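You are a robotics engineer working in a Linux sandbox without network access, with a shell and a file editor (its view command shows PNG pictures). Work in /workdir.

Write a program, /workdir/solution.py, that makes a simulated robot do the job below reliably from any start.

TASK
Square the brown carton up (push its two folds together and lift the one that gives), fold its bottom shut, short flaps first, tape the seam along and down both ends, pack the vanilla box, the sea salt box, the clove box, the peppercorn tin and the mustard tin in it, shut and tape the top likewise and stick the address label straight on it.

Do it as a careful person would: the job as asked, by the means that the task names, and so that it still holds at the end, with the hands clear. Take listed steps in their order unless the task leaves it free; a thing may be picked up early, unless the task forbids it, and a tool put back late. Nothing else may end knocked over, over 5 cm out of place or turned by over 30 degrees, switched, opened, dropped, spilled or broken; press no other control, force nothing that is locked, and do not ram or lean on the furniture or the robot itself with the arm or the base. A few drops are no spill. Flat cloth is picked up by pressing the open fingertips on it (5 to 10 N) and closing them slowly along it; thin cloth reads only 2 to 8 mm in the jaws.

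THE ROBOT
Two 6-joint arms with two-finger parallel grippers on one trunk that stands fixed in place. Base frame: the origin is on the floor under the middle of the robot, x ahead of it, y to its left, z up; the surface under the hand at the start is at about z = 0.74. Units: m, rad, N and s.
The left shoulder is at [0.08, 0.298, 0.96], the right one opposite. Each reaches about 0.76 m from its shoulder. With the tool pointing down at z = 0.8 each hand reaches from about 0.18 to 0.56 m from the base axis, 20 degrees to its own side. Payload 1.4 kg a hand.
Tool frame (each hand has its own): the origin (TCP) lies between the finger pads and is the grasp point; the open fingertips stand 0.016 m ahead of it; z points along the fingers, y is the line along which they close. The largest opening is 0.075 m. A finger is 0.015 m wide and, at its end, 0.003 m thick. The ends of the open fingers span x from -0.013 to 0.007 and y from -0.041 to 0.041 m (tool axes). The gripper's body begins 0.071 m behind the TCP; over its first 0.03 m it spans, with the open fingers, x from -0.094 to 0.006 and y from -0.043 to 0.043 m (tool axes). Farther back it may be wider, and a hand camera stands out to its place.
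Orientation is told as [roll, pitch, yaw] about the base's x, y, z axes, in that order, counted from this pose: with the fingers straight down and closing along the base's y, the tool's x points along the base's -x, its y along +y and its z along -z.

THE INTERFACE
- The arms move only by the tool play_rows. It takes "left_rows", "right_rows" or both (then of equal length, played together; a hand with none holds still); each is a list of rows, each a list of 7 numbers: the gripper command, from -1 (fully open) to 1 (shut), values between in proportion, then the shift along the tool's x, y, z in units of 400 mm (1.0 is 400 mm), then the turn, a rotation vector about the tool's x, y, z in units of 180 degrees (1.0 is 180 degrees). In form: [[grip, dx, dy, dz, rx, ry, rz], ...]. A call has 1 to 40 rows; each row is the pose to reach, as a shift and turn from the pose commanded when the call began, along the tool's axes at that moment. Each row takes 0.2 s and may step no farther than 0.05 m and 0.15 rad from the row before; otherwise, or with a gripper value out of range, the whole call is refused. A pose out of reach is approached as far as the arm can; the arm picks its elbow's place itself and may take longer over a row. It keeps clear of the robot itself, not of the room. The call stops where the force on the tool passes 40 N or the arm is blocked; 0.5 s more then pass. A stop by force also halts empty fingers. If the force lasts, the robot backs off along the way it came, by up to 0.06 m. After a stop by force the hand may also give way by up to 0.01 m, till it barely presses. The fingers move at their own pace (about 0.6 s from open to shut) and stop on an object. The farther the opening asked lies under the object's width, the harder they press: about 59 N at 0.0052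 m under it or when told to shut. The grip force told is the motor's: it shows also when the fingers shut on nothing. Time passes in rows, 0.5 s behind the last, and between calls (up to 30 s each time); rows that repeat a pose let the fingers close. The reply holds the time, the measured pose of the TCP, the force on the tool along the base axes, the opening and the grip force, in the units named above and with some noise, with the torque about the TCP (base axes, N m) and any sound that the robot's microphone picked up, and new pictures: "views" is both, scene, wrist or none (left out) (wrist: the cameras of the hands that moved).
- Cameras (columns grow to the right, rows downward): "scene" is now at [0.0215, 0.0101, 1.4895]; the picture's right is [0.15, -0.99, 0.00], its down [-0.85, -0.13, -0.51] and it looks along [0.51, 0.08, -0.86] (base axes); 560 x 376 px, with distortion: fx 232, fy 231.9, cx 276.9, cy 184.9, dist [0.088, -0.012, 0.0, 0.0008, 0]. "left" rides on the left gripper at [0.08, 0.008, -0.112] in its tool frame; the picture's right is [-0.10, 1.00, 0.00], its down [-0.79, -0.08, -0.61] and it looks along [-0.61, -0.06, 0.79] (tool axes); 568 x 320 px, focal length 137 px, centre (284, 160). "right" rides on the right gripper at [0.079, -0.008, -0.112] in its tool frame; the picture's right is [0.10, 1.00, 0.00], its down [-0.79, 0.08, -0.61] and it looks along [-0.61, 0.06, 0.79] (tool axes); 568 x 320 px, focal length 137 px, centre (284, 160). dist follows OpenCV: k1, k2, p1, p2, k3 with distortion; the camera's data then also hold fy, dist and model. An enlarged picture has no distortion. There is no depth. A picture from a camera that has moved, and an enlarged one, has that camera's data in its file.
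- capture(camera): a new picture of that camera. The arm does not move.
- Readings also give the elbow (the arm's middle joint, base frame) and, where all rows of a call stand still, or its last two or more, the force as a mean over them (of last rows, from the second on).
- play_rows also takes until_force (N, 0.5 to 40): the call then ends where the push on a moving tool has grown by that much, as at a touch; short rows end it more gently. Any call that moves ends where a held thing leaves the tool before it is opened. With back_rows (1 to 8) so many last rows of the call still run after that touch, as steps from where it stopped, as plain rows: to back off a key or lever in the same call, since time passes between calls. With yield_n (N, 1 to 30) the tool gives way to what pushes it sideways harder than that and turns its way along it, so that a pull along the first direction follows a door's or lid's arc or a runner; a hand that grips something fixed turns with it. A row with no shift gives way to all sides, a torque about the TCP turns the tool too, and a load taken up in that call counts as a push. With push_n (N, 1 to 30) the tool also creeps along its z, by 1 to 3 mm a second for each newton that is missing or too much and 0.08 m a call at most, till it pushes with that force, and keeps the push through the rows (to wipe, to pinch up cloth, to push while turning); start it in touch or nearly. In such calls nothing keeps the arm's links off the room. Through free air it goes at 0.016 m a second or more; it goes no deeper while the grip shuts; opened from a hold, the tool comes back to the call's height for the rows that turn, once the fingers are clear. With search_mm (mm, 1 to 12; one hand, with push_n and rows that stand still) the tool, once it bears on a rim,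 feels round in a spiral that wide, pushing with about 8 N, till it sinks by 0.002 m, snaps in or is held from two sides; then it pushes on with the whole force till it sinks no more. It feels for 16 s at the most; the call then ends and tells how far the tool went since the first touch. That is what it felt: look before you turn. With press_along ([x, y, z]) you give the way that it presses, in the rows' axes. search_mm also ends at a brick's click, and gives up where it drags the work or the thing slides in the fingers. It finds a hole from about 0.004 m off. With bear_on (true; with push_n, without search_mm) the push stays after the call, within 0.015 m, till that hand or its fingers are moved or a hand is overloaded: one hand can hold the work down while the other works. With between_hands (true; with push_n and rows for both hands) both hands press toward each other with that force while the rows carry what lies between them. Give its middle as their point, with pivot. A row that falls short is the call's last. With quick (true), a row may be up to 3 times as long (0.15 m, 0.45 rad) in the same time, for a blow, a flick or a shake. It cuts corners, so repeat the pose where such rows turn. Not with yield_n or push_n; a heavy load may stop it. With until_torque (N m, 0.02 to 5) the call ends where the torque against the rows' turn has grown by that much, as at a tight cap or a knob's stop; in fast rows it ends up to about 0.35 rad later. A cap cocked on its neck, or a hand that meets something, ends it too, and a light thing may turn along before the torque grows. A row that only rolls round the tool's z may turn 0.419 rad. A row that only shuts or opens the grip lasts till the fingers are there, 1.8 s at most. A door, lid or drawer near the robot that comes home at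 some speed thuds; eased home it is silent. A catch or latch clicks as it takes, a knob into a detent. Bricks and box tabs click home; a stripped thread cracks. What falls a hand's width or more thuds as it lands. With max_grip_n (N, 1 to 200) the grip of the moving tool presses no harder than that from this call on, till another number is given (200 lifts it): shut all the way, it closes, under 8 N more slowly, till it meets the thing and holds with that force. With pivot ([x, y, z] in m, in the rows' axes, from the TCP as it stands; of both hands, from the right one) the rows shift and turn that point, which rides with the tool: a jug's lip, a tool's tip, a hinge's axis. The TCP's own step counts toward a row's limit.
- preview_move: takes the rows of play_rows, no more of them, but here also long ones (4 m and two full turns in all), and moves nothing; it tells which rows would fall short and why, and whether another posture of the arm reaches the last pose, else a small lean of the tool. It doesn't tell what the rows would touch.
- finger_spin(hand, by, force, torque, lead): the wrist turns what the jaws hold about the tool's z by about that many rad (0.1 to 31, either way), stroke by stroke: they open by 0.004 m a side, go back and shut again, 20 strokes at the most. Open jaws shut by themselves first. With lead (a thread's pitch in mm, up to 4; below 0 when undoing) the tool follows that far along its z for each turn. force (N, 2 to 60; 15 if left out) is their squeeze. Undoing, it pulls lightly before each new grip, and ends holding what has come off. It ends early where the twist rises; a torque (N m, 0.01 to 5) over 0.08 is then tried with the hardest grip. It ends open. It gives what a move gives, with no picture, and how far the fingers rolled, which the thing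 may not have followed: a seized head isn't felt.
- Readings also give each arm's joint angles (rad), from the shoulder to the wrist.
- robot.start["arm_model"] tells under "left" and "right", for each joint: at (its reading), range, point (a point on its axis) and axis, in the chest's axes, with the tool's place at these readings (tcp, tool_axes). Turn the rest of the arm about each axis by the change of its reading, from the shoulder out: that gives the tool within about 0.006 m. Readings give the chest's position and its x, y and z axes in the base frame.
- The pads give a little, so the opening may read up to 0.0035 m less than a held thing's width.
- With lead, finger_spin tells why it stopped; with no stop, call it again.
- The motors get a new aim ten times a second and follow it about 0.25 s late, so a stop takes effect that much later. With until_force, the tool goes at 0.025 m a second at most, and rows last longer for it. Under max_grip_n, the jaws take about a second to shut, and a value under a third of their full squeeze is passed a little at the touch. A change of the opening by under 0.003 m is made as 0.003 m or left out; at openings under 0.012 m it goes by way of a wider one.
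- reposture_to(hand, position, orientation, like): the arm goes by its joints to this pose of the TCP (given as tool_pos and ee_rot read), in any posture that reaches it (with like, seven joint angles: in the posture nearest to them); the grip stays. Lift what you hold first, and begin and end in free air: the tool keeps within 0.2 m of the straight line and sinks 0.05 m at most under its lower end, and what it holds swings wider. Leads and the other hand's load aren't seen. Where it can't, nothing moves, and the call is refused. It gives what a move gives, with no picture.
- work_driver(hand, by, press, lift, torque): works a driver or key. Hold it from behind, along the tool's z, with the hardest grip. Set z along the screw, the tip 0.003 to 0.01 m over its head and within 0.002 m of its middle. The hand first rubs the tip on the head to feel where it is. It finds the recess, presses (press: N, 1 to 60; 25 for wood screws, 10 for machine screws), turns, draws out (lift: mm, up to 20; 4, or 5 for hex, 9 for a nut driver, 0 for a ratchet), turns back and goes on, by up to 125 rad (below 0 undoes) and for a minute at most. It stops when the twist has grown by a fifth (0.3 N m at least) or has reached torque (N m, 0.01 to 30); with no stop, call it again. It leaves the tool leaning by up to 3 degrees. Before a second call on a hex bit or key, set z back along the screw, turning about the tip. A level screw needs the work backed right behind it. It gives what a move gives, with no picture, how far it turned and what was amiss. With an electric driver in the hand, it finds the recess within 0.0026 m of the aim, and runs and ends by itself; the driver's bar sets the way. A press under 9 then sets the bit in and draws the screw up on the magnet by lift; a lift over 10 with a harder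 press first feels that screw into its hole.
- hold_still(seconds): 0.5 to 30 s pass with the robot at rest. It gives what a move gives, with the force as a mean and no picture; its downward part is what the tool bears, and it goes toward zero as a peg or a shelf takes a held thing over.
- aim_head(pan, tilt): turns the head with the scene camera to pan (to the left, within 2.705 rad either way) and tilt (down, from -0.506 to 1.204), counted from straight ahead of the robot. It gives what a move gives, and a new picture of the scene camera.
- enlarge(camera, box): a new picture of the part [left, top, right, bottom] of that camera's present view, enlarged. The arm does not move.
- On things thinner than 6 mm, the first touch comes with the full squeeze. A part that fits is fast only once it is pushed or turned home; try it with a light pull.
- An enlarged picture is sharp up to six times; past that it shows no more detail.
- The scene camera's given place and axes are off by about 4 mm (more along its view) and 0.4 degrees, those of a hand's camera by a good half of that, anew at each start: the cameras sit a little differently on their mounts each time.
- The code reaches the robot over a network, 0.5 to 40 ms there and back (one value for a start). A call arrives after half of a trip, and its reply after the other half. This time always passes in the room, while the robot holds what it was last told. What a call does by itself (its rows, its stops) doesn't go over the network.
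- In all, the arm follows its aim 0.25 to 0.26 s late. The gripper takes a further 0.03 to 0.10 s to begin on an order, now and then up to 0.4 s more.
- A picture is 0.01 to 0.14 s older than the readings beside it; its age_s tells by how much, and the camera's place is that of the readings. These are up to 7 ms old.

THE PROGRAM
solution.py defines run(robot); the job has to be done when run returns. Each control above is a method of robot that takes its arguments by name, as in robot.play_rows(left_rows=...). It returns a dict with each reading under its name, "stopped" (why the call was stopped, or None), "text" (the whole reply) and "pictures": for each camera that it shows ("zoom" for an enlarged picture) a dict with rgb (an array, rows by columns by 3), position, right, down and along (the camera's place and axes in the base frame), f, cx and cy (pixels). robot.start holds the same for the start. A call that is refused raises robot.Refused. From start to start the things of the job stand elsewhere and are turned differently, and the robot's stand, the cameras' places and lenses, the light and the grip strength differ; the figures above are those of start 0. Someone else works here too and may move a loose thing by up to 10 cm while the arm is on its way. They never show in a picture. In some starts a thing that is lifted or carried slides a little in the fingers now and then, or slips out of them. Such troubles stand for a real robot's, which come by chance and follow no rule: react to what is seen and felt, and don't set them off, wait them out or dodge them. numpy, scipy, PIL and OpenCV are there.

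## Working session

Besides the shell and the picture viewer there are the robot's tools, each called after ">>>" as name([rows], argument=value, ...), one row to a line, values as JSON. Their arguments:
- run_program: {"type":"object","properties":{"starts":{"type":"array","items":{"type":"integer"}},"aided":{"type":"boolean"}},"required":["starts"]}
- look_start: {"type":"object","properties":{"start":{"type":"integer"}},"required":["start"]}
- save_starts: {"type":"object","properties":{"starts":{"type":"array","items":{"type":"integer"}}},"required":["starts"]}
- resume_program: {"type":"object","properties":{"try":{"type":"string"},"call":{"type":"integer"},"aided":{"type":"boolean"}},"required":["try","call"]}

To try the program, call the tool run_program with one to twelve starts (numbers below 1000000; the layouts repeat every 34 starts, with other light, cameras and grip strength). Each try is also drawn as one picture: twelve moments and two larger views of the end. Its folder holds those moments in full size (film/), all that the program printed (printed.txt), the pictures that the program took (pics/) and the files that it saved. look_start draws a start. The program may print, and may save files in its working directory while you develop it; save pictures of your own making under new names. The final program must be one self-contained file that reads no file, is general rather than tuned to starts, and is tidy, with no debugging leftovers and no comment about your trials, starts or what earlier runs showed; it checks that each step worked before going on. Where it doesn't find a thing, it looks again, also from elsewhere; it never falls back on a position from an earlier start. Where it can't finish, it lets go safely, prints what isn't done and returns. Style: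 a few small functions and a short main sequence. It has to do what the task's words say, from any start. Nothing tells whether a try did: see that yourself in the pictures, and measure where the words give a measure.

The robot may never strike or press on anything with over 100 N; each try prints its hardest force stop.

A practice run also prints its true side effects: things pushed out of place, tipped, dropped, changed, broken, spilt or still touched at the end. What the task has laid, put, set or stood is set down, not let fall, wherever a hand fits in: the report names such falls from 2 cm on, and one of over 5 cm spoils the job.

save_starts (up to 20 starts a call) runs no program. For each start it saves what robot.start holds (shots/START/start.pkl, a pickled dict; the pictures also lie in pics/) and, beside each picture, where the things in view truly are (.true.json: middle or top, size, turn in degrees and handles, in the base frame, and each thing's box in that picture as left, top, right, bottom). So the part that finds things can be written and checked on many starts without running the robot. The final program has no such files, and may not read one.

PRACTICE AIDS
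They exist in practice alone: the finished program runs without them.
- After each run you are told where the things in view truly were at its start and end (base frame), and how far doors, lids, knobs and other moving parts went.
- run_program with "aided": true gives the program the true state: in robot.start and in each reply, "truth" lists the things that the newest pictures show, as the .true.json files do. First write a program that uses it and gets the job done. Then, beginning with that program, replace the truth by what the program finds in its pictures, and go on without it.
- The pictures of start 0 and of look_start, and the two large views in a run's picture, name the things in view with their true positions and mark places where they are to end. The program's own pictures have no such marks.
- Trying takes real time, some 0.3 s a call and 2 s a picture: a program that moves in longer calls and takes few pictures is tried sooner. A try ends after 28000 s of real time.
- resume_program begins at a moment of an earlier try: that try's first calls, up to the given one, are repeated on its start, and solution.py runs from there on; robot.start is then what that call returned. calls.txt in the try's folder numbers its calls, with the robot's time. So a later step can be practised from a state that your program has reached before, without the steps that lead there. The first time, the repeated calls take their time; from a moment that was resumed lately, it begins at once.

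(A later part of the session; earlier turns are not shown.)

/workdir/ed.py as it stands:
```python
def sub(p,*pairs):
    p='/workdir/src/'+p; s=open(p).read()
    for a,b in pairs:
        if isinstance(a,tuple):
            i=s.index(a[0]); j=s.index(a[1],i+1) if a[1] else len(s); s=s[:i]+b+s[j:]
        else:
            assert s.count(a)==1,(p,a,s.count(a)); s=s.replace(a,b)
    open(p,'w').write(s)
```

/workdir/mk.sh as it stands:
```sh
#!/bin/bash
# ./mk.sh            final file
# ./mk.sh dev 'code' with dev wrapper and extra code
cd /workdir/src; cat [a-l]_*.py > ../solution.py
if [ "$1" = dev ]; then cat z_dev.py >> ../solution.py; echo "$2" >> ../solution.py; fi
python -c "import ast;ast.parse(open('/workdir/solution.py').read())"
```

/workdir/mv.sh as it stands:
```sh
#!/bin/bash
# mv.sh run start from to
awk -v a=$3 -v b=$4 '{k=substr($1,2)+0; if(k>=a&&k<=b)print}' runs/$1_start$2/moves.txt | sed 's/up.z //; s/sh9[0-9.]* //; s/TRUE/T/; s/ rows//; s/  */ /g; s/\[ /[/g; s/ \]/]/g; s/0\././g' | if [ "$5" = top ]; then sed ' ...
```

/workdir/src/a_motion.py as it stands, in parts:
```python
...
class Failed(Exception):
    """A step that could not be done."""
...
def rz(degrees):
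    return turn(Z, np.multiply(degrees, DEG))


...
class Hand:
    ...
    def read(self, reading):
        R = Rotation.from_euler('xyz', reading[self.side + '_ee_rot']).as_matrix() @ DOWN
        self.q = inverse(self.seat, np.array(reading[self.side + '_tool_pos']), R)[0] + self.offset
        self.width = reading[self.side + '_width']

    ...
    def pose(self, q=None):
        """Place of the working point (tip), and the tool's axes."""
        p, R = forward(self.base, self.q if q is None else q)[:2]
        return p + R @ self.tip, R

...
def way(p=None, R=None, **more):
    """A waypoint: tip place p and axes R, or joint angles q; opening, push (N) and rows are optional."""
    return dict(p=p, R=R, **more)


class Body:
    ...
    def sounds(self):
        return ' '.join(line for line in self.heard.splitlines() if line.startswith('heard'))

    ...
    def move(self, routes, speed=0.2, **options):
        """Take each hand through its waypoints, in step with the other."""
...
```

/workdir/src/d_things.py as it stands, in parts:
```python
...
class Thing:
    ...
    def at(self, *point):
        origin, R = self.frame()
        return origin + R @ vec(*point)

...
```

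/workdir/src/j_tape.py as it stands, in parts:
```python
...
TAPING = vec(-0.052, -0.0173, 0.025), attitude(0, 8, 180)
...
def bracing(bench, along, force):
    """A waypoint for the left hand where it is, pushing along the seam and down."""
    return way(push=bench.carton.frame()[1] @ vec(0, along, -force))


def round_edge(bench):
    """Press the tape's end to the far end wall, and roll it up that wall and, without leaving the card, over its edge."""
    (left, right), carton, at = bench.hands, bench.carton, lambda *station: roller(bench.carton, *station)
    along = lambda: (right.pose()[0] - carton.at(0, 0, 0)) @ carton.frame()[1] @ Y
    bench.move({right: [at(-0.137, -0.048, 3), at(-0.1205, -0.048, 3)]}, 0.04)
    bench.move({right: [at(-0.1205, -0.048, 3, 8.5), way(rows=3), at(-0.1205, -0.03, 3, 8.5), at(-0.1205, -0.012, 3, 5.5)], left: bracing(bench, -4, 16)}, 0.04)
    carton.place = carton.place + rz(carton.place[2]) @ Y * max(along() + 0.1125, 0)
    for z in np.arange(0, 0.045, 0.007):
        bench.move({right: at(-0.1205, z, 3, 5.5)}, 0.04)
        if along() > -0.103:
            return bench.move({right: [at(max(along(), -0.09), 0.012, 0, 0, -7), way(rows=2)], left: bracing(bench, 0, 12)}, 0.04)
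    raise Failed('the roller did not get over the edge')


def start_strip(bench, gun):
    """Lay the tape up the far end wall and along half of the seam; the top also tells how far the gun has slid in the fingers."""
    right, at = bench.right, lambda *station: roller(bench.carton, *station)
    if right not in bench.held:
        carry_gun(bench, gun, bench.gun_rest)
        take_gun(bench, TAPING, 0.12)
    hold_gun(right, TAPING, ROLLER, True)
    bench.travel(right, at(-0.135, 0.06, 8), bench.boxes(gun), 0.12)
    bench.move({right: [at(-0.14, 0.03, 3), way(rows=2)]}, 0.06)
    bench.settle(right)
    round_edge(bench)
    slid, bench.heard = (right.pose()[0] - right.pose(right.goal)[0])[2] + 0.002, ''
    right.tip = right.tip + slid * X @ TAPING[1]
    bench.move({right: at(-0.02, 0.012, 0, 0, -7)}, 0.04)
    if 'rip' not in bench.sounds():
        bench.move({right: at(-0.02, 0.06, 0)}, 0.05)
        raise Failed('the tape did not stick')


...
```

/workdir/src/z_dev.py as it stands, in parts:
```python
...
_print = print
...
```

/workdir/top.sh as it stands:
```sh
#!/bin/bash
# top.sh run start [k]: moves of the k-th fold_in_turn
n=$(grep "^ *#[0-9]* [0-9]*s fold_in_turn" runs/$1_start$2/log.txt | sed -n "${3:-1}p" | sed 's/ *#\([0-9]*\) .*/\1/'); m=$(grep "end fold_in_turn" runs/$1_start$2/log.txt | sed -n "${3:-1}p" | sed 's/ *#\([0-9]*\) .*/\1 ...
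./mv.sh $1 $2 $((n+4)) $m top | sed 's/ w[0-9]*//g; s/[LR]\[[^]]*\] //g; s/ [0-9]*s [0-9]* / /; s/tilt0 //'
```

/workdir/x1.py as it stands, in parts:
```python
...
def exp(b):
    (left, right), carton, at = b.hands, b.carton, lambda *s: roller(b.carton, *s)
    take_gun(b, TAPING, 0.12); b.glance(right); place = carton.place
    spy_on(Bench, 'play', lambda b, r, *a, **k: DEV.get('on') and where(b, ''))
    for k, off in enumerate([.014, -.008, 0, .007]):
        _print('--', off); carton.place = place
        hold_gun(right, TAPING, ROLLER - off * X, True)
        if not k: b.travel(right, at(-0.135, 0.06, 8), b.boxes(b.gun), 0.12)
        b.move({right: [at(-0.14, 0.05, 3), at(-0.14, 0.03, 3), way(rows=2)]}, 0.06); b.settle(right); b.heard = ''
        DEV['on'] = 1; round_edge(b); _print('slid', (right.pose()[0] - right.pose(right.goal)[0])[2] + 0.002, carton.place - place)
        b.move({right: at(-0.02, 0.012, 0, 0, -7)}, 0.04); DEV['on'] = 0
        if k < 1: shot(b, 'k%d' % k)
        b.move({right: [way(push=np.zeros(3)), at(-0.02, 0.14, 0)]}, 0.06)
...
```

>>> resume_program(try="058_start87", call=451, aided=true)

```text
start 87: the program ran to its end; ended at 1252 s after 57 calls; force stops 0; side effects: pc carton back top is still touched; pc carton front top is still touched; pc gun is still touched; picture: runs/062_start87/film.png
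truly, at the start (base frame, m): vanilla box middle [0.329, 0.383, 0.753], turned 1.0 degrees; brown carton inside top [0.359, 0.127, 0.818], turned -116.0 degrees; sea salt box middle [0.498, 0.452, 0.76], turned 133.0 degrees; clove box middle [0.579, 0.183, 0.758], turned -32.0 degrees; peppercorn tin middle [0.378, 0.483, 0.76], turned 178.0 degrees; mustard tin middle [0.459, 0.316, 0.76], turned -108.0 degrees; address label middle [0.475, -0.269, 0.815], turned -84.0 degrees; brown carton back bottom flap middle [0.254, 0.012, 0.751], turned to 0.0 degrees (shut 90.0, open 0.0); brown carton back wall middle [0.333, -0.028, 0.751], turned to 178.0 degrees (shut 90.0, open 0.0); brown carton back top flap middle [0.413, -0.067, 0.751], turned to 0.0 degrees (shut 90.0, open 0.0); brown carton front bottom flap middle [0.32, 0.146, 0.742], turned to 0.0 degrees (shut 90.0, open 0.0); brown carton left bottom flap middle [0.336, 0.171, 0.748], turned to 0.0 degrees (shut 90.0, open 0.0); brown carton left wall middle [0.413, 0.134, 0.748], turned to 2.0 degrees (shut 90.0, open 0.0); brown carton left top flap middle [0.489, 0.097, 0.748], turned to 0.0 degrees (shut 90.0, open 0.0); label feeder middle [0.501, -0.266, 0.777], turned -84.0 degrees
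truly, at the end (base frame, m): brown carton middle [0.513, 0.058, 0.792], turned -33.0 degrees; clove box middle [0.548, -0.017, 0.765], turned 148.0 degrees; peppercorn tin middle [0.51, -0.073, 0.767], turned 45.0 degrees; address label middle [0.475, -0.269, 0.815], turned -84.0 degrees; brown carton left top flap middle [0.418, 0.03, 0.839], turned to 90.0 degrees (shut 90.0, open 0.0); brown carton left wall middle [0.385, 0.049, 0.792], turned to 87.5 degrees (shut 90.0, open 0.0); brown carton front top flap middle [0.493, 0.026, 0.843], turned to 90.3 degrees (shut 90.0, open 0.0); red tape gun middle [0.531, -0.043, 1.11], turned -28.0 degrees; brown carton back top flap middle [0.456, -0.043, 0.843], turned to 90.3 degrees (shut 90.0, open 0.0); brown carton back wall middle [0.436, -0.075, 0.792], turned to 92.5 degrees (shut 90.0, open 0.0); brown carton right top flap middle [0.532, -0.047, 0.839], turned to 90.0 degrees (shut 90.0, open 0.0); brown carton right wall middle [0.565, -0.066, 0.792], turned to 87.5 degrees (shut 90.0, open 0.0); label feeder middle [0.501, -0.266, 0.777], turned -84.0 degrees; carton leaflet middle [0.75, 0.169, 0.873], turned -94.0 degrees
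truly, parts that move: brown carton back bottom flap turns from 90 (shut) to 0 (open) degrees: 0 at the start, 0 to 0 on the way, 0 at the end; brown carton back wall turns from 90 (shut) to 0 (open) degrees: 178 at the start, 92.5 to 178 on the way, 92.5 at the end; brown carton back top flap turns from 90 (shut) to 0 (open) degrees: 0 at the start, 0 to 90.3 on the way, 90.3 at the end; brown carton front bottom flap turns from 90 (shut) to 0 (open) degrees: 0 at the start, 0 to 0 on the way, 0 at the end; brown carton left bottom flap turns from 90 (shut) to 0 (open) degrees: 0 at the start, 0 to 0 on the way, 0 at the end; brown carton left wall turns from 90 (shut) to 0 (open) degrees: 2 at the start, 2 to 87.5 on the way, 87.5 at the end; brown carton left top flap turns from 90 (shut) to 0 (open) degrees: 0 at the start, 0 to 90 on the way, 90 at the end; brown carton front top flap turns from 90 (shut) to 0 (open) degrees: 89.8 at the start, 89.8 to 90.3 on the way, 90.3 at the end
-- 0.014
 m [   1 -122  -56] t [   0 -123  -77]  rip
 m [  -1 -113  -27] t [  -1 -119  -46]  rip, snap, rip
 m [   1 -112  -15] t [   0 -118  -34] 
 m [   1 -112   -6] t [   0 -118  -25] 
 m [   1 -112    1] t [   0 -118  -19]  rip
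 m [   1 -112    7] t [   0 -118  -12] 
 m [   0 -112   14] t [   0 -118   -6] 
 m [  2 -76  32] t [  3 -77  12]  rip
 m [  9 -60  28] t [  9 -58  11]  rip
slid 0.017964309786625332 [0. 0. 0.]
 m [ 16 -40  29] t [ 16 -43  11] 
-- -0.008
 m [   0 -124  -53] t [  -1 -124  -51] 
 m [  -1 -112  -23] t [  -3 -117  -21]  rip, rip
 m [   0 -112   -9] t [  -2 -117   -7]  rip
 m [   3 -107    6] t [   2 -111    7]  rip
 m [ -6 -42  11] t [ -7 -42  12] 
 m [ -2 -36   8] t [ -3 -35  10]  rip
slid -0.002292259126402187 [-0.001  0.     0.   ]
 m [  0 -25   8] t [ -1 -25  11]  rip
-- 0
 m [   1 -122  -57] t [  -1 -124  -64] 
 m [  -1 -112  -27] t [  -4 -118  -33]  rip, snap, rip
 m [  -1 -112  -14] t [  -3 -117  -20] 
 m [  -1 -112   -7] t [  -3 -117  -13]  rip
 m [   0 -112    0] t [  -3 -117   -7] 
 m [   3 -106   16] t [   1 -111    9]  rip
 m [ -6 -44  19] t [ -7 -44  11] 
 m [  3 -40  15] t [  1 -39  11]  rip
slid 0.005367355132805061 [-0.  0.  0.]
 m [  6 -33  16] t [  4 -33  11] 
-- 0.007
 m [   1 -123  -55] t [  -2 -124  -69] 
 m [   0 -112  -25] t [  -3 -117  -39]  rip, rip, snap, rip
 m [   1 -112  -12] t [  -2 -118  -25] 
 m [   1 -112   -5] t [  -2 -117  -18]  rip
 m [   1 -112    2] t [  -2 -117  -12] 
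 m [   1 -112    9] t [  -2 -117   -5] 
 m [  3 -78  26] t [  1 -78  11]  rip
 m [  6 -59  22] t [  4 -56  11]  rip
slid 0.01228286075847118 [-0.001  0.     0.   ]
 m [ 13 -37  23] t [ 11 -38  11]  rip
#508 1252s END cpu 2 TRUE[ 0.472 -0.007  0.792] y57.4 up+z tilt0 sh92.5 bot ?,?,?,? top 90,90,90,90
```

```bash
cd /workdir; python - <<'E'
from ed import sub
sub('j_tape.py',(("    bench.move({right: [at(-0.1205, -0.048, 3, 8.5)","    raise Failed('the roller did not"),'''    bench.move({right: [at(-0.1205, -0.048, 3, 8.5), way(rows=3), at(-0.1205, -0.03, 3, 8.5), at(-0.1205, -0.012, 3, 4)], left: bracing(bench, -4, 16)}, 0.04)
    carton.place = carton.place + rz(carton.place[2]) @ Y * max(along() + 0.114, 0)
    wall, bench.heard = along(), ''
    for z in np.arange(-0.002, 0.045, 0.006):
        bench.move({right: at(-0.1205, z, 3, 4)}, 0.04)
        if along() > wall + 0.003:
            y = max(along(), -0.09)
            return bench.move({right: [at(y, z + 0.003, 0, 1), at(y, 0.012, 0, 0, -4), way(rows=2)], left: bracing(bench, 0, 12)}, 0.04)
'''),("""    slid, bench.heard = (right.pose()[0] - right.pose(right.goal)[0])[2] + 0.002, ''
    right.tip = right.tip + slid * X @ TAPING[1]
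    bench.move({right: at(-0.02, 0.012, 0, 0, -7)}, 0.04)
    if 'rip' not in bench.sounds():
""","""    right.tip = right.tip + ((right.pose()[0] - right.pose(right.goal)[0])[2] + 0.001) * X @ TAPING[1]
    bench.move({right: [way(push=-7 * Z), at(-0.02, 0.012, 0, 0, -7)]}, 0.04)
    if bench.sounds().count('rip') < 2:
"""))
s=open('x1.py').read()
s=s.replace("""_print('slid', (right.pose()[0] - right.pose(right.goal)[0])[2] + 0.002, carton.place - place)
        b.move({right: at(-0.02, 0.012, 0, 0, -7)}, 0.04)""","""right.tip = right.tip + ((right.pose()[0] - right.pose(right.goal)[0])[2] + 0.001) * X @ TAPING[1]
        b.move({right: [way(push=-7 * Z), at(-0.02, 0.012, 0, 0, -7)]}, 0.04)""").replace("[.014, -.008, 0, .007]","[.004, -.008, .012, 0]")
open('x1.py','w').write(s)
E
./mk.sh dev "$(cat x1.py)"
```

```text
(no output)
```

>>> resume_program(try="058_start87", call=451, aided=true)

```text
start 87: the program ran to its end; ended at 1252 s after 54 calls; force stops 0; side effects: pc carton back top is still touched; pc carton front top is still touched; pc gun is still touched; pc gun does not stay where it was left; picture: runs/063_start87/film.png
truly, at the start (base frame, m): vanilla box middle [0.329, 0.383, 0.753], turned 1.0 degrees; brown carton inside top [0.359, 0.127, 0.818], turned -116.0 degrees; sea salt box middle [0.498, 0.452, 0.76], turned 133.0 degrees; clove box middle [0.579, 0.183, 0.758], turned -32.0 degrees; peppercorn tin middle [0.378, 0.483, 0.76], turned 178.0 degrees; mustard tin middle [0.459, 0.316, 0.76], turned -108.0 degrees; address label middle [0.475, -0.269, 0.815], turned -84.0 degrees; brown carton back bottom flap middle [0.254, 0.012, 0.751], turned to 0.0 degrees (shut 90.0, open 0.0); brown carton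 back wall middle [0.333, -0.028, 0.751], turned to 178.0 degrees (shut 90.0, open 0.0); brown carton back top flap middle [0.413, -0.067, 0.751], turned to 0.0 degrees (shut 90.0, open 0.0); brown carton front bottom flap middle [0.32, 0.146, 0.742], turned to 0.0 degrees (shut 90.0, open 0.0); brown carton left bottom flap middle [0.336, 0.171, 0.748], turned to 0.0 degrees (shut 90.0, open 0.0); brown carton left wall middle [0.413, 0.134, 0.748], turned to 2.0 degrees (shut 90.0, open 0.0); brown carton left top flap middle [0.489, 0.097, 0.748], turned to 0.0 degrees (shut 90.0, open 0.0); label feeder middle [0.501, -0.266, 0.777], turned -84.0 degrees
truly, at the end (base frame, m): brown carton middle [0.513, 0.058, 0.792], turned -33.0 degrees; clove box middle [0.548, -0.017, 0.765], turned 148.0 degrees; peppercorn tin middle [0.509, -0.073, 0.767], turned 45.0 degrees; address label middle [0.475, -0.269, 0.815], turned -84.0 degrees; brown carton left top flap middle [0.418, 0.03, 0.839], turned to 90.0 degrees (shut 90.0, open 0.0); brown carton left wall middle [0.385, 0.049, 0.792], turned to 87.5 degrees (shut 90.0, open 0.0); red tape gun middle [0.528, -0.043, 1.124], turned 29.0 degrees; brown carton front top flap middle [0.493, 0.026, 0.843], turned to 90.2 degrees (shut 90.0, open 0.0); brown carton back top flap middle [0.456, -0.043, 0.843], turned to 90.3 degrees (shut 90.0, open 0.0); brown carton back wall middle [0.436, -0.075, 0.792], turned to 92.5 degrees (shut 90.0, open 0.0); brown carton right top flap middle [0.532, -0.047, 0.839], turned to 90.0 degrees (shut 90.0, open 0.0); brown carton right wall middle [0.565, -0.066, 0.792], turned to 87.5 degrees (shut 90.0, open 0.0); label feeder middle [0.501, -0.266, 0.777], turned -84.0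 degrees; carton leaflet middle [0.75, 0.169, 0.873], turned -94.0 degrees
truly, parts that move: brown carton back bottom flap turns from 90 (shut) to 0 (open) degrees: 0 at the start, 0 to 0 on the way, 0 at the end; brown carton back wall turns from 90 (shut) to 0 (open) degrees: 178 at the start, 92.5 to 178 on the way, 92.5 at the end; brown carton back top flap turns from 90 (shut) to 0 (open) degrees: 0 at the start, 0 to 90.3 on the way, 90.3 at the end; brown carton front bottom flap turns from 90 (shut) to 0 (open) degrees: 0 at the start, 0 to 0 on the way, 0 at the end; brown carton left bottom flap turns from 90 (shut) to 0 (open) degrees: 0 at the start, 0 to 0 on the way, 0 at the end; brown carton left wall turns from 90 (shut) to 0 (open) degrees: 2 at the start, 2 to 87.5 on the way, 87.5 at the end; brown carton left top flap turns from 90 (shut) to 0 (open) degrees: 0 at the start, 0 to 90 on the way, 90 at the end; brown carton front top flap turns from 90 (shut) to 0 (open) degrees: 89.8 at the start, 89.8 to 90.2 on the way, 90.2 at the end
-- 0.004
 m [   1 -122  -54] t [  -3 -124  -59] 
 m [   1 -115  -23] t [  -2 -119  -28]  rip, snap, rip
 m [   1 -115  -13] t [  -3 -119  -18]  rip
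 m [   1 -115   -8] t [  -3 -119  -12] 
 m [   1 -115   -1] t [  -3 -119   -5] 
 m [   3 -110   11] t [  -1 -113    6] 
 m [  8 -82  14] t [  6 -81  11]  rip
 m [  5 -30  11] t [  2 -31  11]  rip
-- -0.008
 m [   0 -123  -54] t [  -4 -123  -47] 
 m [  -2 -115  -23] t [  -6 -119  -16]  rip, rip
 m [  -2 -115  -14] t [  -6 -120   -7] 
 m [   1 -109    1] t [  -3 -113    7]  rip
 m [  2 -78   3] t [  0 -77  11]  rip
 m [  3 -32  10] t [  0 -33  11]  rip
-- 0.012
 m [  -1 -122  -56] t [  -5 -124  -70]  rip
 m [  -1 -115  -25] t [  -5 -120  -38]  rip, snap, rip
 m [   0 -115  -13] t [  -5 -120  -26] 
 m [  -1 -115   -8] t [  -5 -120  -21] 
 m [   0 -115   -2] t [  -4 -119  -16]  rip
 m [   0 -115    5] t [  -4 -119   -9] 
 m [   1 -114   11] t [  -3 -119   -3] 
 m [  3 -88  25] t [  0 -89  11]  rip
 m [  9 -82  22] t [  7 -80  12]  rip
 m [  5 -32  11] t [  2 -33  11]  rip
-- 0
 m [   0 -123  -53] t [  -4 -123  -54] 
 m [  -1 -115  -23] t [  -6 -119  -25]  rip, snap, rip
 m [  -1 -115  -13] t [  -5 -120  -15]  rip
 m [  -1 -115   -7] t [  -5 -119  -10] 
 m [   0 -114    3] t [  -3 -118    0] 
 m [  2 -79  13] t [ -1 -80  12]  rip
 m [  4 -69  11] t [  3 -67  10]  rip
 m [  3 -30  11] t [  0 -31  11]  rip
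#505 1252s END cpu 2 TRUE[ 0.472 -0.007  0.792] y57.4 up+z tilt0 sh92.5 bot ?,?,?,? top 90,90,90,90
```

```bash
cd /workdir; python - <<'E'
import cv2,numpy as np
fs=['runs/062_start87/x_k0_scene.png','runs/063_start87/x_k0_scene.png']
ims=[cv2.resize(cv2.imread(f)[60:230,230:420],None,fx=2.2,fy=2.2,interpolation=cv2.INTER_CUBIC) for f in fs]
cv2.imwrite('pics/a.png',np.hstack(ims))
E
./top.sh 058 73 | head -24; grep -n "fold_in_turn\|FAILED\|Trying" runs/058_start73/log.txt | cut -c1-150 | head
```

```text
#425 e[2 0 1] e[0 0 0] F[-5 -1 0] F[1 0 2] T[.472 -.003 .792] y58.1 top 2,80,-1,80
#426 e[2 0 1] e[-2 -1 -6] F[-3 0 0] F[-1 -1 4] T[.472 -.003 .792] y58.2 top 2,105,-1,102
#427 e[2 0 1] e[-3 -1 -7] F[-4 -1 0] F[-4 -2 2] T[.472 -.003 .792] y58.2 top 2,106,-1,103
#428 e[2 0 1] e[-2 -2 -9] F[-4 0 0] F[0 2 2] T[.472 -.003 .792] y58.1 top 2,109,-4,106
#429 e[-2 0 -7] e[-2 -2 -9] F[6 3 0] F[2 3 0] T[.472 -.003 .793] y58.2 top 4,109,-4,106
#430 e[-1 1 -5] e[-3 -3 -9] F[6 4 0] F[3 4 1] T[.472 -.004 .794] y58.3 tilt1 top 8,110,-2,106
#431 e[2 2 -4] e[-4 -5 -9] F[6 5 1] F[3 3 0] T[.471 -.007 .794] y57.4 tilt1 top 12,110,-2,107
#432 e[6 5 -1] e[-5 -7 -10] F[6 5 1] F[4 2 2] T[.47 -.011 .794] y56.0 tilt1 top 13,110,-2,108
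#433 e[6 4 2] e[-7 -10 -11] F[7 4 2] F[4 2 1] T[.465 -.019 .793] y55.4 top 14,110,-2,107
#434 e[7 3 7] e[-7 -10 -11] F[5 4 3] F[3 1 1] T[.463 -.023 .793] y54.5 top 17,110,-2,107
#435 e[4 -1 10] e[-7 -10 -11] F[0 4 7] F[3 1 0] T[.463 -.023 .792] y54.5 top 29,110,-2,107
#436 e[3 2 1] e[-7 -10 -11] F[-2 1 4] F[2 0 1] T[.464 -.023 .792] y54.4 top 27,110,-2,107
#437 e[3 2 1] e[7 3 12] F[3 4 4] F[-3 -2 5] T[.463 -.024 .792] y54.6 top 26,88,3,80
#438 e[3 2 0] e[8 3 11] F[1 2 5] F[-6 -4 8] T[.463 -.023 .792] y54.5 top 26,88,4,80
#439 e[18 14 1] e[8 3 11] F[3 3 6] F[-4 -3 9] T[.463 -.024 .792] y54.6 top 20,87,4,80
#440 e[17 13 6] e[8 3 11] F[1 8 8] F[-3 -3 9] T[.463 -.024 .792] y54.6 top 26,88,4,80
#441 e[16 14 14] e[8 3 11] F[2 11 12] F[-3 -3 8] T[.463 -.024 .792] y54.6 top 27,88,4,80
#442 e[16 13 22] e[8 3 11] F[-3 12 15] F[-3 -2 7] T[.463 -.024 .792] y54.7 top 27,88,4,80
231:   #421 1101s fold_in_turn .
234:    #442 1128s FAILED fold_in_turn the left hand is held up
235:    #442 1128s end fold_in_turn TRUE[ 0.463 -0.024  0.792] y54.7 up+z tilt0 sh92.1 bot 90,?,?,? top 27,88,4,80
243:   #446 1136s FAILED fold_long_flaps the left hand is held up
245:  #446 1136s FAILED shut_flaps the left hand is held up
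247: #446 1136s Trying again: the left hand is held up
255:   #448 1138s fold_in_turn .
258:    #481 1174s end fold_in_turn TRUE[ 0.468 -0.024  0.792] y53.6 up+z tilt0 sh92.0 bot 90,90,?,? top 90,90,80,90
332:  #568 1383s FAILED stick_label a hand is out of reach
334: #568 1383s FAILED label_carton a hand is out of reach
```

View /workdir/pics/a.png

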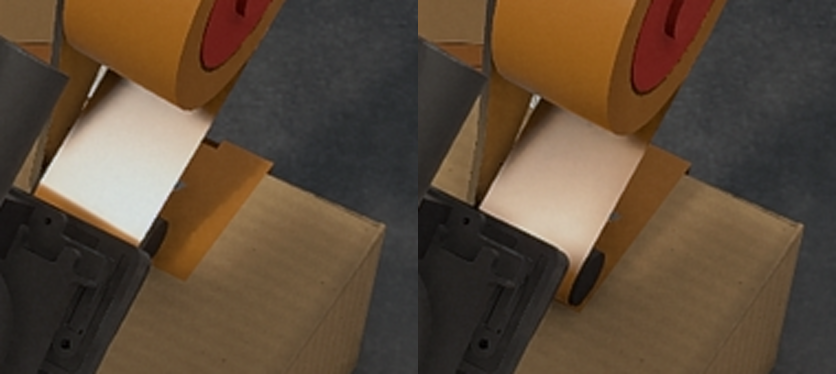

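```bash
cd /workdir; for s in 90 68 87 72 97 81 71 77 69; do echo "== $s"; ./top.sh 058 $s | sed -n '5p;8p;10,12p' | sed 's/F\[[^]]*\] T/T/'; done; echo 73b;  ./top.sh 058 73 2 | sed -n '5p;8p;10,12p' | sed 's/F\[[^]]*\] T/T/'
```

```text
== 90
#450 e[-3 -1 -5] e[-3 -1 -9] F[6 2 0] T[.456 .01 .793] y63.8 top 4,107,-6,97
#453 e[5 4 -1] e[-5 -7 -11] F[6 5 0] T[.455 .002 .793] y62.6 tilt1 top 14,108,-3,96
#455 e[7 5 7] e[-6 -10 -11] F[-1 5 5] T[.455 -.003 .792] y61.7 top 23,109,-1,94
#456 e[3 -2 6] e[-6 -9 -11] F[2 4 7] T[.455 -.004 .792] y61.7 top 39,109,-1,94
#457 e[1 1 1] e[-6 -9 -11] F[3 3 4] T[.455 -.004 .792] y61.8 top 38,109,-1,94
== 68
#442 e[-3 -1 -7] e[-3 -2 -10] F[4 2 0] T[.493 .012 .794] y64.5 tilt1 top 4,111,-7,104
#445 e[6 4 -1] e[-5 -8 -11] F[7 5 2] T[.493 .004 .796] y62.9 tilt3 top 13,113,-2,103
#447 e[8 4 3] e[-8 -11 -13] F[-1 4 4] T[.49 -.006 .793] y62.0 top 20,114,-2,99
#448 e[6 1 6] e[-8 -11 -13] F[1 5 6] T[.49 -.006 .793] y62.1 top 30,114,-2,99
#449 e[1 2 0] e[-8 -11 -13] F[-2 3 5] T[.49 -.006 .792] y62.0 top 30,114,-2,99
== 87
#414 e[-1 -1 -4] e[-5 -3 -11] F[7 2 0] T[.471 -.003 .793] y58.4 top 4,110,-6,101
#417 e[5 3 -2] e[-9 -8 -12] F[7 4 3] T[.467 -.012 .793] y57.7 top 14,111,-2,99
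#419 e[5 3 5] e[-10 -10 -13] F[4 5 5] T[.466 -.014 .792] y57.6 top 28,111,-2,99
#420 e[2 -2 5] e[-10 -10 -12] F[2 3 6] T[.466 -.014 .792] y57.6 top 42,111,-2,99
#421 e[1 0 0] e[-9 -10 -12] F[-4 4 5] T[.466 -.014 .792] y57.6 top 41,111,-2,99
== 72
#393 e[-3 0 -5] e[1 1 -8] F[2 0 0] T[.497 -.001 .793] y61.6 top 4,106,-6,103
#396 e[6 5 -2] e[0 -4 -9] F[6 4 1] T[.495 -.011 .793] y59.8 top 13,106,-2,104
#398 e[7 4 7] e[-1 -6 -9] F[6 6 6] T[.494 -.017 .793] y58.8 top 22,107,-1,104
#399 e[3 -1 8] e[-1 -6 -9] F[0 4 6] T[.493 -.017 .792] y58.8 top 36,107,-1,104
#400 e[2 2 1] e[-1 -6 -9] F[-2 3 5] T[.493 -.017 .792] y58.8 top 34,107,-1,104
== 97
#388 e[-2 -2 -5] e[0 0 -5] F[6 1 -1] T[.49 .001 .795] y58.2 tilt2 top 3,104,-7,102
#391 e[4 4 -5] e[-3 -6 -7] F[4 2 0] T[.484 -.012 .793] y57.7 tilt1 top 11,105,-2,104
#393 e[8 7 5] e[-3 -7 -8] F[2 6 4] T[.483 -.016 .793] y56.7 top 17,105,-2,104
#394 e[5 2 7] e[-3 -7 -8] F[3 5 6] T[.483 -.016 .792] y56.6 top 30,105,-2,104
#395 e[2 2 0] e[-3 -7 -8] F[-2 3 5] T[.483 -.016 .792] y56.6 top 29,105,-2,104
== 81
#435 e[0 1 -6] e[0 -1 -7] F[2 2 -1] T[.498 .001 .794] y62.3 tilt1 sh88.3 top 4,105,-4,104
#438 e[4 5 -5] e[-5 -9 -10] F[7 5 0] T[.492 -.014 .793] y61.7 tilt1 sh88.3 top 12,107,-0,106
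#440 e[6 5 5] e[-6 -10 -10] F[8 6 3] T[.487 -.025 .792] y61.4 sh88.3 top 16,107,-0,106
#441 e[6 4 10] e[-6 -10 -10] F[1 6 6] T[.488 -.025 .792] y61.5 sh88.3 top 23,107,-0,106
#442 e[3 4 0] e[-6 -10 -10] F[-4 3 4] T[.488 -.025 .792] y61.5 sh88.3 top 19,107,-0,106
== 71
#413 e[-3 1 -6] e[-1 -2 -9] F[6 4 0] T[.498 .015 .793] y61.5 top 4,107,-5,106
#416 e[7 4 -2] e[-3 -8 -10] F[7 4 1] T[.496 .004 .793] y58.2 tilt1 top 12,109,-2,108
#418 e[7 6 5] e[-5 -9 -11] F[2 5 5] T[.49 -.005 .792] y58.2 top 16,109,-2,108
#419 e[6 3 9] e[-5 -9 -11] F[0 6 6] T[.491 -.005 .793] y58.4 top 26,109,-2,108
#420 e[3 4 0] e[-5 -9 -11] F[-4 4 6] T[.491 -.005 .792] y58.4 top 23,109,-2,108
== 77
#403 e[-3 2 -6] e[1 0 -6] F[6 2 -2] T[.487 .022 .793] y65.1 tilt1 top 3,108,-6,106
#406 e[6 4 -3] e[-1 -6 -7] F[8 5 1] T[.486 .01 .793] y62.0 tilt1 top 12,110,-2,107
#408 e[7 5 5] e[-2 -8 -8] F[0 4 3] T[.483 .003 .793] y61.9 top 19,110,-2,108
#409 e[5 2 8] e[-2 -8 -8] F[2 4 5] T[.483 .003 .793] y61.9 top 30,110,-2,108
#410 e[2 2 0] e[-2 -8 -8] F[-3 2 5] T[.483 .002 .792] y61.9 top 28,110,-2,108
== 69
#446 e[-2 -2 -8] e[-2 -3 -6] F[0 1 0] T[.484 -.001 .793] y61.8 tilt1 top 5,106,-5,103
#449 e[3 4 -5] e[-6 -10 -7] F[5 4 1] T[.478 -.013 .793] y61.2 top 12,107,-2,105
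#451 e[7 4 5] e[-6 -11 -8] F[4 4 3] T[.475 -.022 .793] y59.3 top 15,107,-2,105
#452 e[7 5 11] e[-6 -11 -8] F[0 6 6] T[.475 -.022 .792] y59.2 top 20,107,-2,105
#453 e[4 5 -4] e[-6 -11 -8] F[-3 3 4] T[.475 -.022 .792] y59.2 top 17,107,-2,105
73b
#456 e[-5 -5 -4] e[-1 -1 -7] F[5 1 0] T[.462 -.02 .792] y55.9 top 12,107,-4,104
#459 e[5 4 -3] e[-1 -4 -7] F[5 2 2] T[.462 -.025 .793] y53.9 top 20,107,-3,105
#461 e[10 3 6] e[-3 -6 -8] F[4 5 5] T[.461 -.032 .792] y51.4 top 28,108,-2,105
#462 e[7 1 8] e[-3 -6 -8] F[3 4 6] T[.461 -.032 .792] y51.4 top 38,108,-2,105
#463 e[1 1 -1] e[-3 -6 -8] F[-4 2 5] T[.461 -.032 .792] y51.4 top 38,108,-2,105
```

```bash
cd /workdir; tail -32 runs/058_start99/log.txt | cut -c1-150 | head -20; tail -5 runs/058_start99/moves.txt | cut -c1-140; echo; grep -n "FAILED\|STOP\|Trying\|REACH\|not clear" runs/058_start81/log.txt | cut -c1-220 | tail -8; grep -n -B3 -A3 "STOP" runs/058_start69/log.txt | cut -c1-170 | head -12
```

```text
    #43 103s sight True sea (-3,1,-0) met1.00
    #46 112s STOP stopped in row 3 (left hand): the held thing left the tool; the commanded pose is now the measured one
    #46 112s FAILED pick stopped in row 3 (left hand): the held thing left the tool; the commanded pose is now the measured one
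    #46 112s end pick TRUE[0.452 0.093 0.819] y-8.5 up+y tilt0 sh178.0 bot 0,0,?,? top 0,0,?,?
   #46 112s FAILED shift stopped in row 3 (left hand): the held thing left the tool; the commanded pose is now the measured one
   #46 112s end shift TRUE[0.452 0.093 0.819] y-8.5 up+y tilt0 sh178.0 bot 0,0,?,? top 0,0,?,?
  #46 112s Trying again: stopped in row 3 (left hand): the held thing left the tool; the commanded pose is now the measured one
  #46 112s let_go False
   #47 113s FAILED let_go the left hand cannot reach [0.553 0.472 0.832]
   #47 113s end let_go TRUE[0.452 0.093 0.819] y-8.5 up+y tilt0 sh178.0 bot 0,0,?,? top 0,0,?,?
  #47 113s Trying again: the left hand cannot reach [0.553 0.472 0.832]
  #47 113s let_go False
   #47 113s FAILED let_go the left hand cannot reach [0.553 0.472 0.832]
   #47 113s end let_go TRUE[0.452 0.093 0.819] y-8.5 up+y tilt0 sh178.0 bot 0,0,?,? top 0,0,?,?
  #47 113s Trying again: the left hand cannot reach [0.553 0.472 0.832]
  #47 113s let_go False
   #47 113s FAILED let_go the left hand cannot reach [0.553 0.472 0.832]
   #47 113s end let_go TRUE[0.452 0.093 0.819] y-8.5 up+y tilt0 sh178.0 bot 0,0,?,? top 0,0,?,?
  #47 113s Trying again: the left hand cannot reach [0.553 0.472 0.832]
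  #47 113s let_go False
#41 102s 14 rows L[0.539 0.451 0.841] e[-2  0  0] w75 R[ 0.245 -0.449  1.1  ] e[0 0 0] w75 F[5 2 0] F[ 1 -1  1] TRUE[0.452 0.093 0.819] y-8.
#42 103s 2 rows L[0.542 0.451 0.844] e[ 2 -1  2] w75 R[ 0.245 -0.449  1.1  ] e[0 0 0] w75 F[-4  0  1] F[ 1 -1  1] TRUE[0.452 0.093 0.819] y-
#44 105s 6 rows L[0.547 0.462 0.775] e[2 1 3] w75 R[ 0.245 -0.449  1.1  ] e[0 0 0] w75 F[2 0 0] F[1 1 1] TRUE[0.452 0.093 0.819] y-8.5 up+y 
#45 109s 6 rows L[0.546 0.462 0.772] e[1 1 0] w46 R[ 0.245 -0.449  1.1  ] e[0 0 0] w75 F[3 2 3] F[1 0 1] TRUE[0.452 0.093 0.819] y-8.5 up+y 
#47 113s 6 rows L[0.545 0.464 0.824] e[0 1 1] w0 R[ 0.245 -0.449  1.1  ] e[0 0 0] w75 F[-1 -1 -2] F[1 0 0] TRUE[0.452 0.093 0.819] y-8.5 up+

399:  #665 1550s REACH left hand out of reach, approached as far as the arm can: row 7 (row 7: the arm would meet the other arm; short by 0.023
400:  #665 1550s FAILED stick_label a hand is out of reach
402: #665 1550s FAILED label_carton a hand is out of reach
406: #666 1551s STOP stopped in row 1 (left hand): the arm was blocked (arm near the other arm); the commanded pose is now the measured one
407: #666 1551s REACH left hand out of reach, approached as far as the arm can: row 1 (row 1: the arm would meet the other arm; short by 0.008
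408: #666 1551s REACH right hand out of reach, approached as far as the arm can: row 1 (row 1: the arm would meet the other arm; short by 0.02
409: #666 1551s FAILED let_go stopped in row 1 (left hand): the arm was blocked (arm near the other arm); the commanded pose is now the measured one
411:#666 1551s The hands are not clear: stopped in row 1 (left hand): the arm was blocked (arm near the other arm); the commanded pose is now the measured one.
52-  #90 222s lay_out
53-   #91 222s carton [ 0.273  0.072 10.734] sh177.4 high [ 0. -0.  0.  0.] met0.99  TRUE[0.28  0.075 0.819] y10.7 up+y tilt0 sh178.0 bot ?,?,0,? top 0,0,0,?
54-   #91 222s slide .
55:    #97 234s STOP stopped in row 3 (right hand): the force on the tool passed its limit at 40 N (the readings are from after the stop); the commanded pose is now the m
56-    #97 234s FAILED slide stopped in row 3 (right hand): the force on the tool passed its limit at 40 N (the readings are from after the stop); the commanded pose is n
57-    #97 234s end slide TRUE[0.308 0.101 0.821] y8.5 up+y tilt1 sh178.0 bot 0,0,0,? top 0,0,0,?
58-   #97 234s FAILED lay_out stopped in row 3 (right hand): the force on the tool passed its limit at 40 N (the readings are from after the stop); the commanded pose is 
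```

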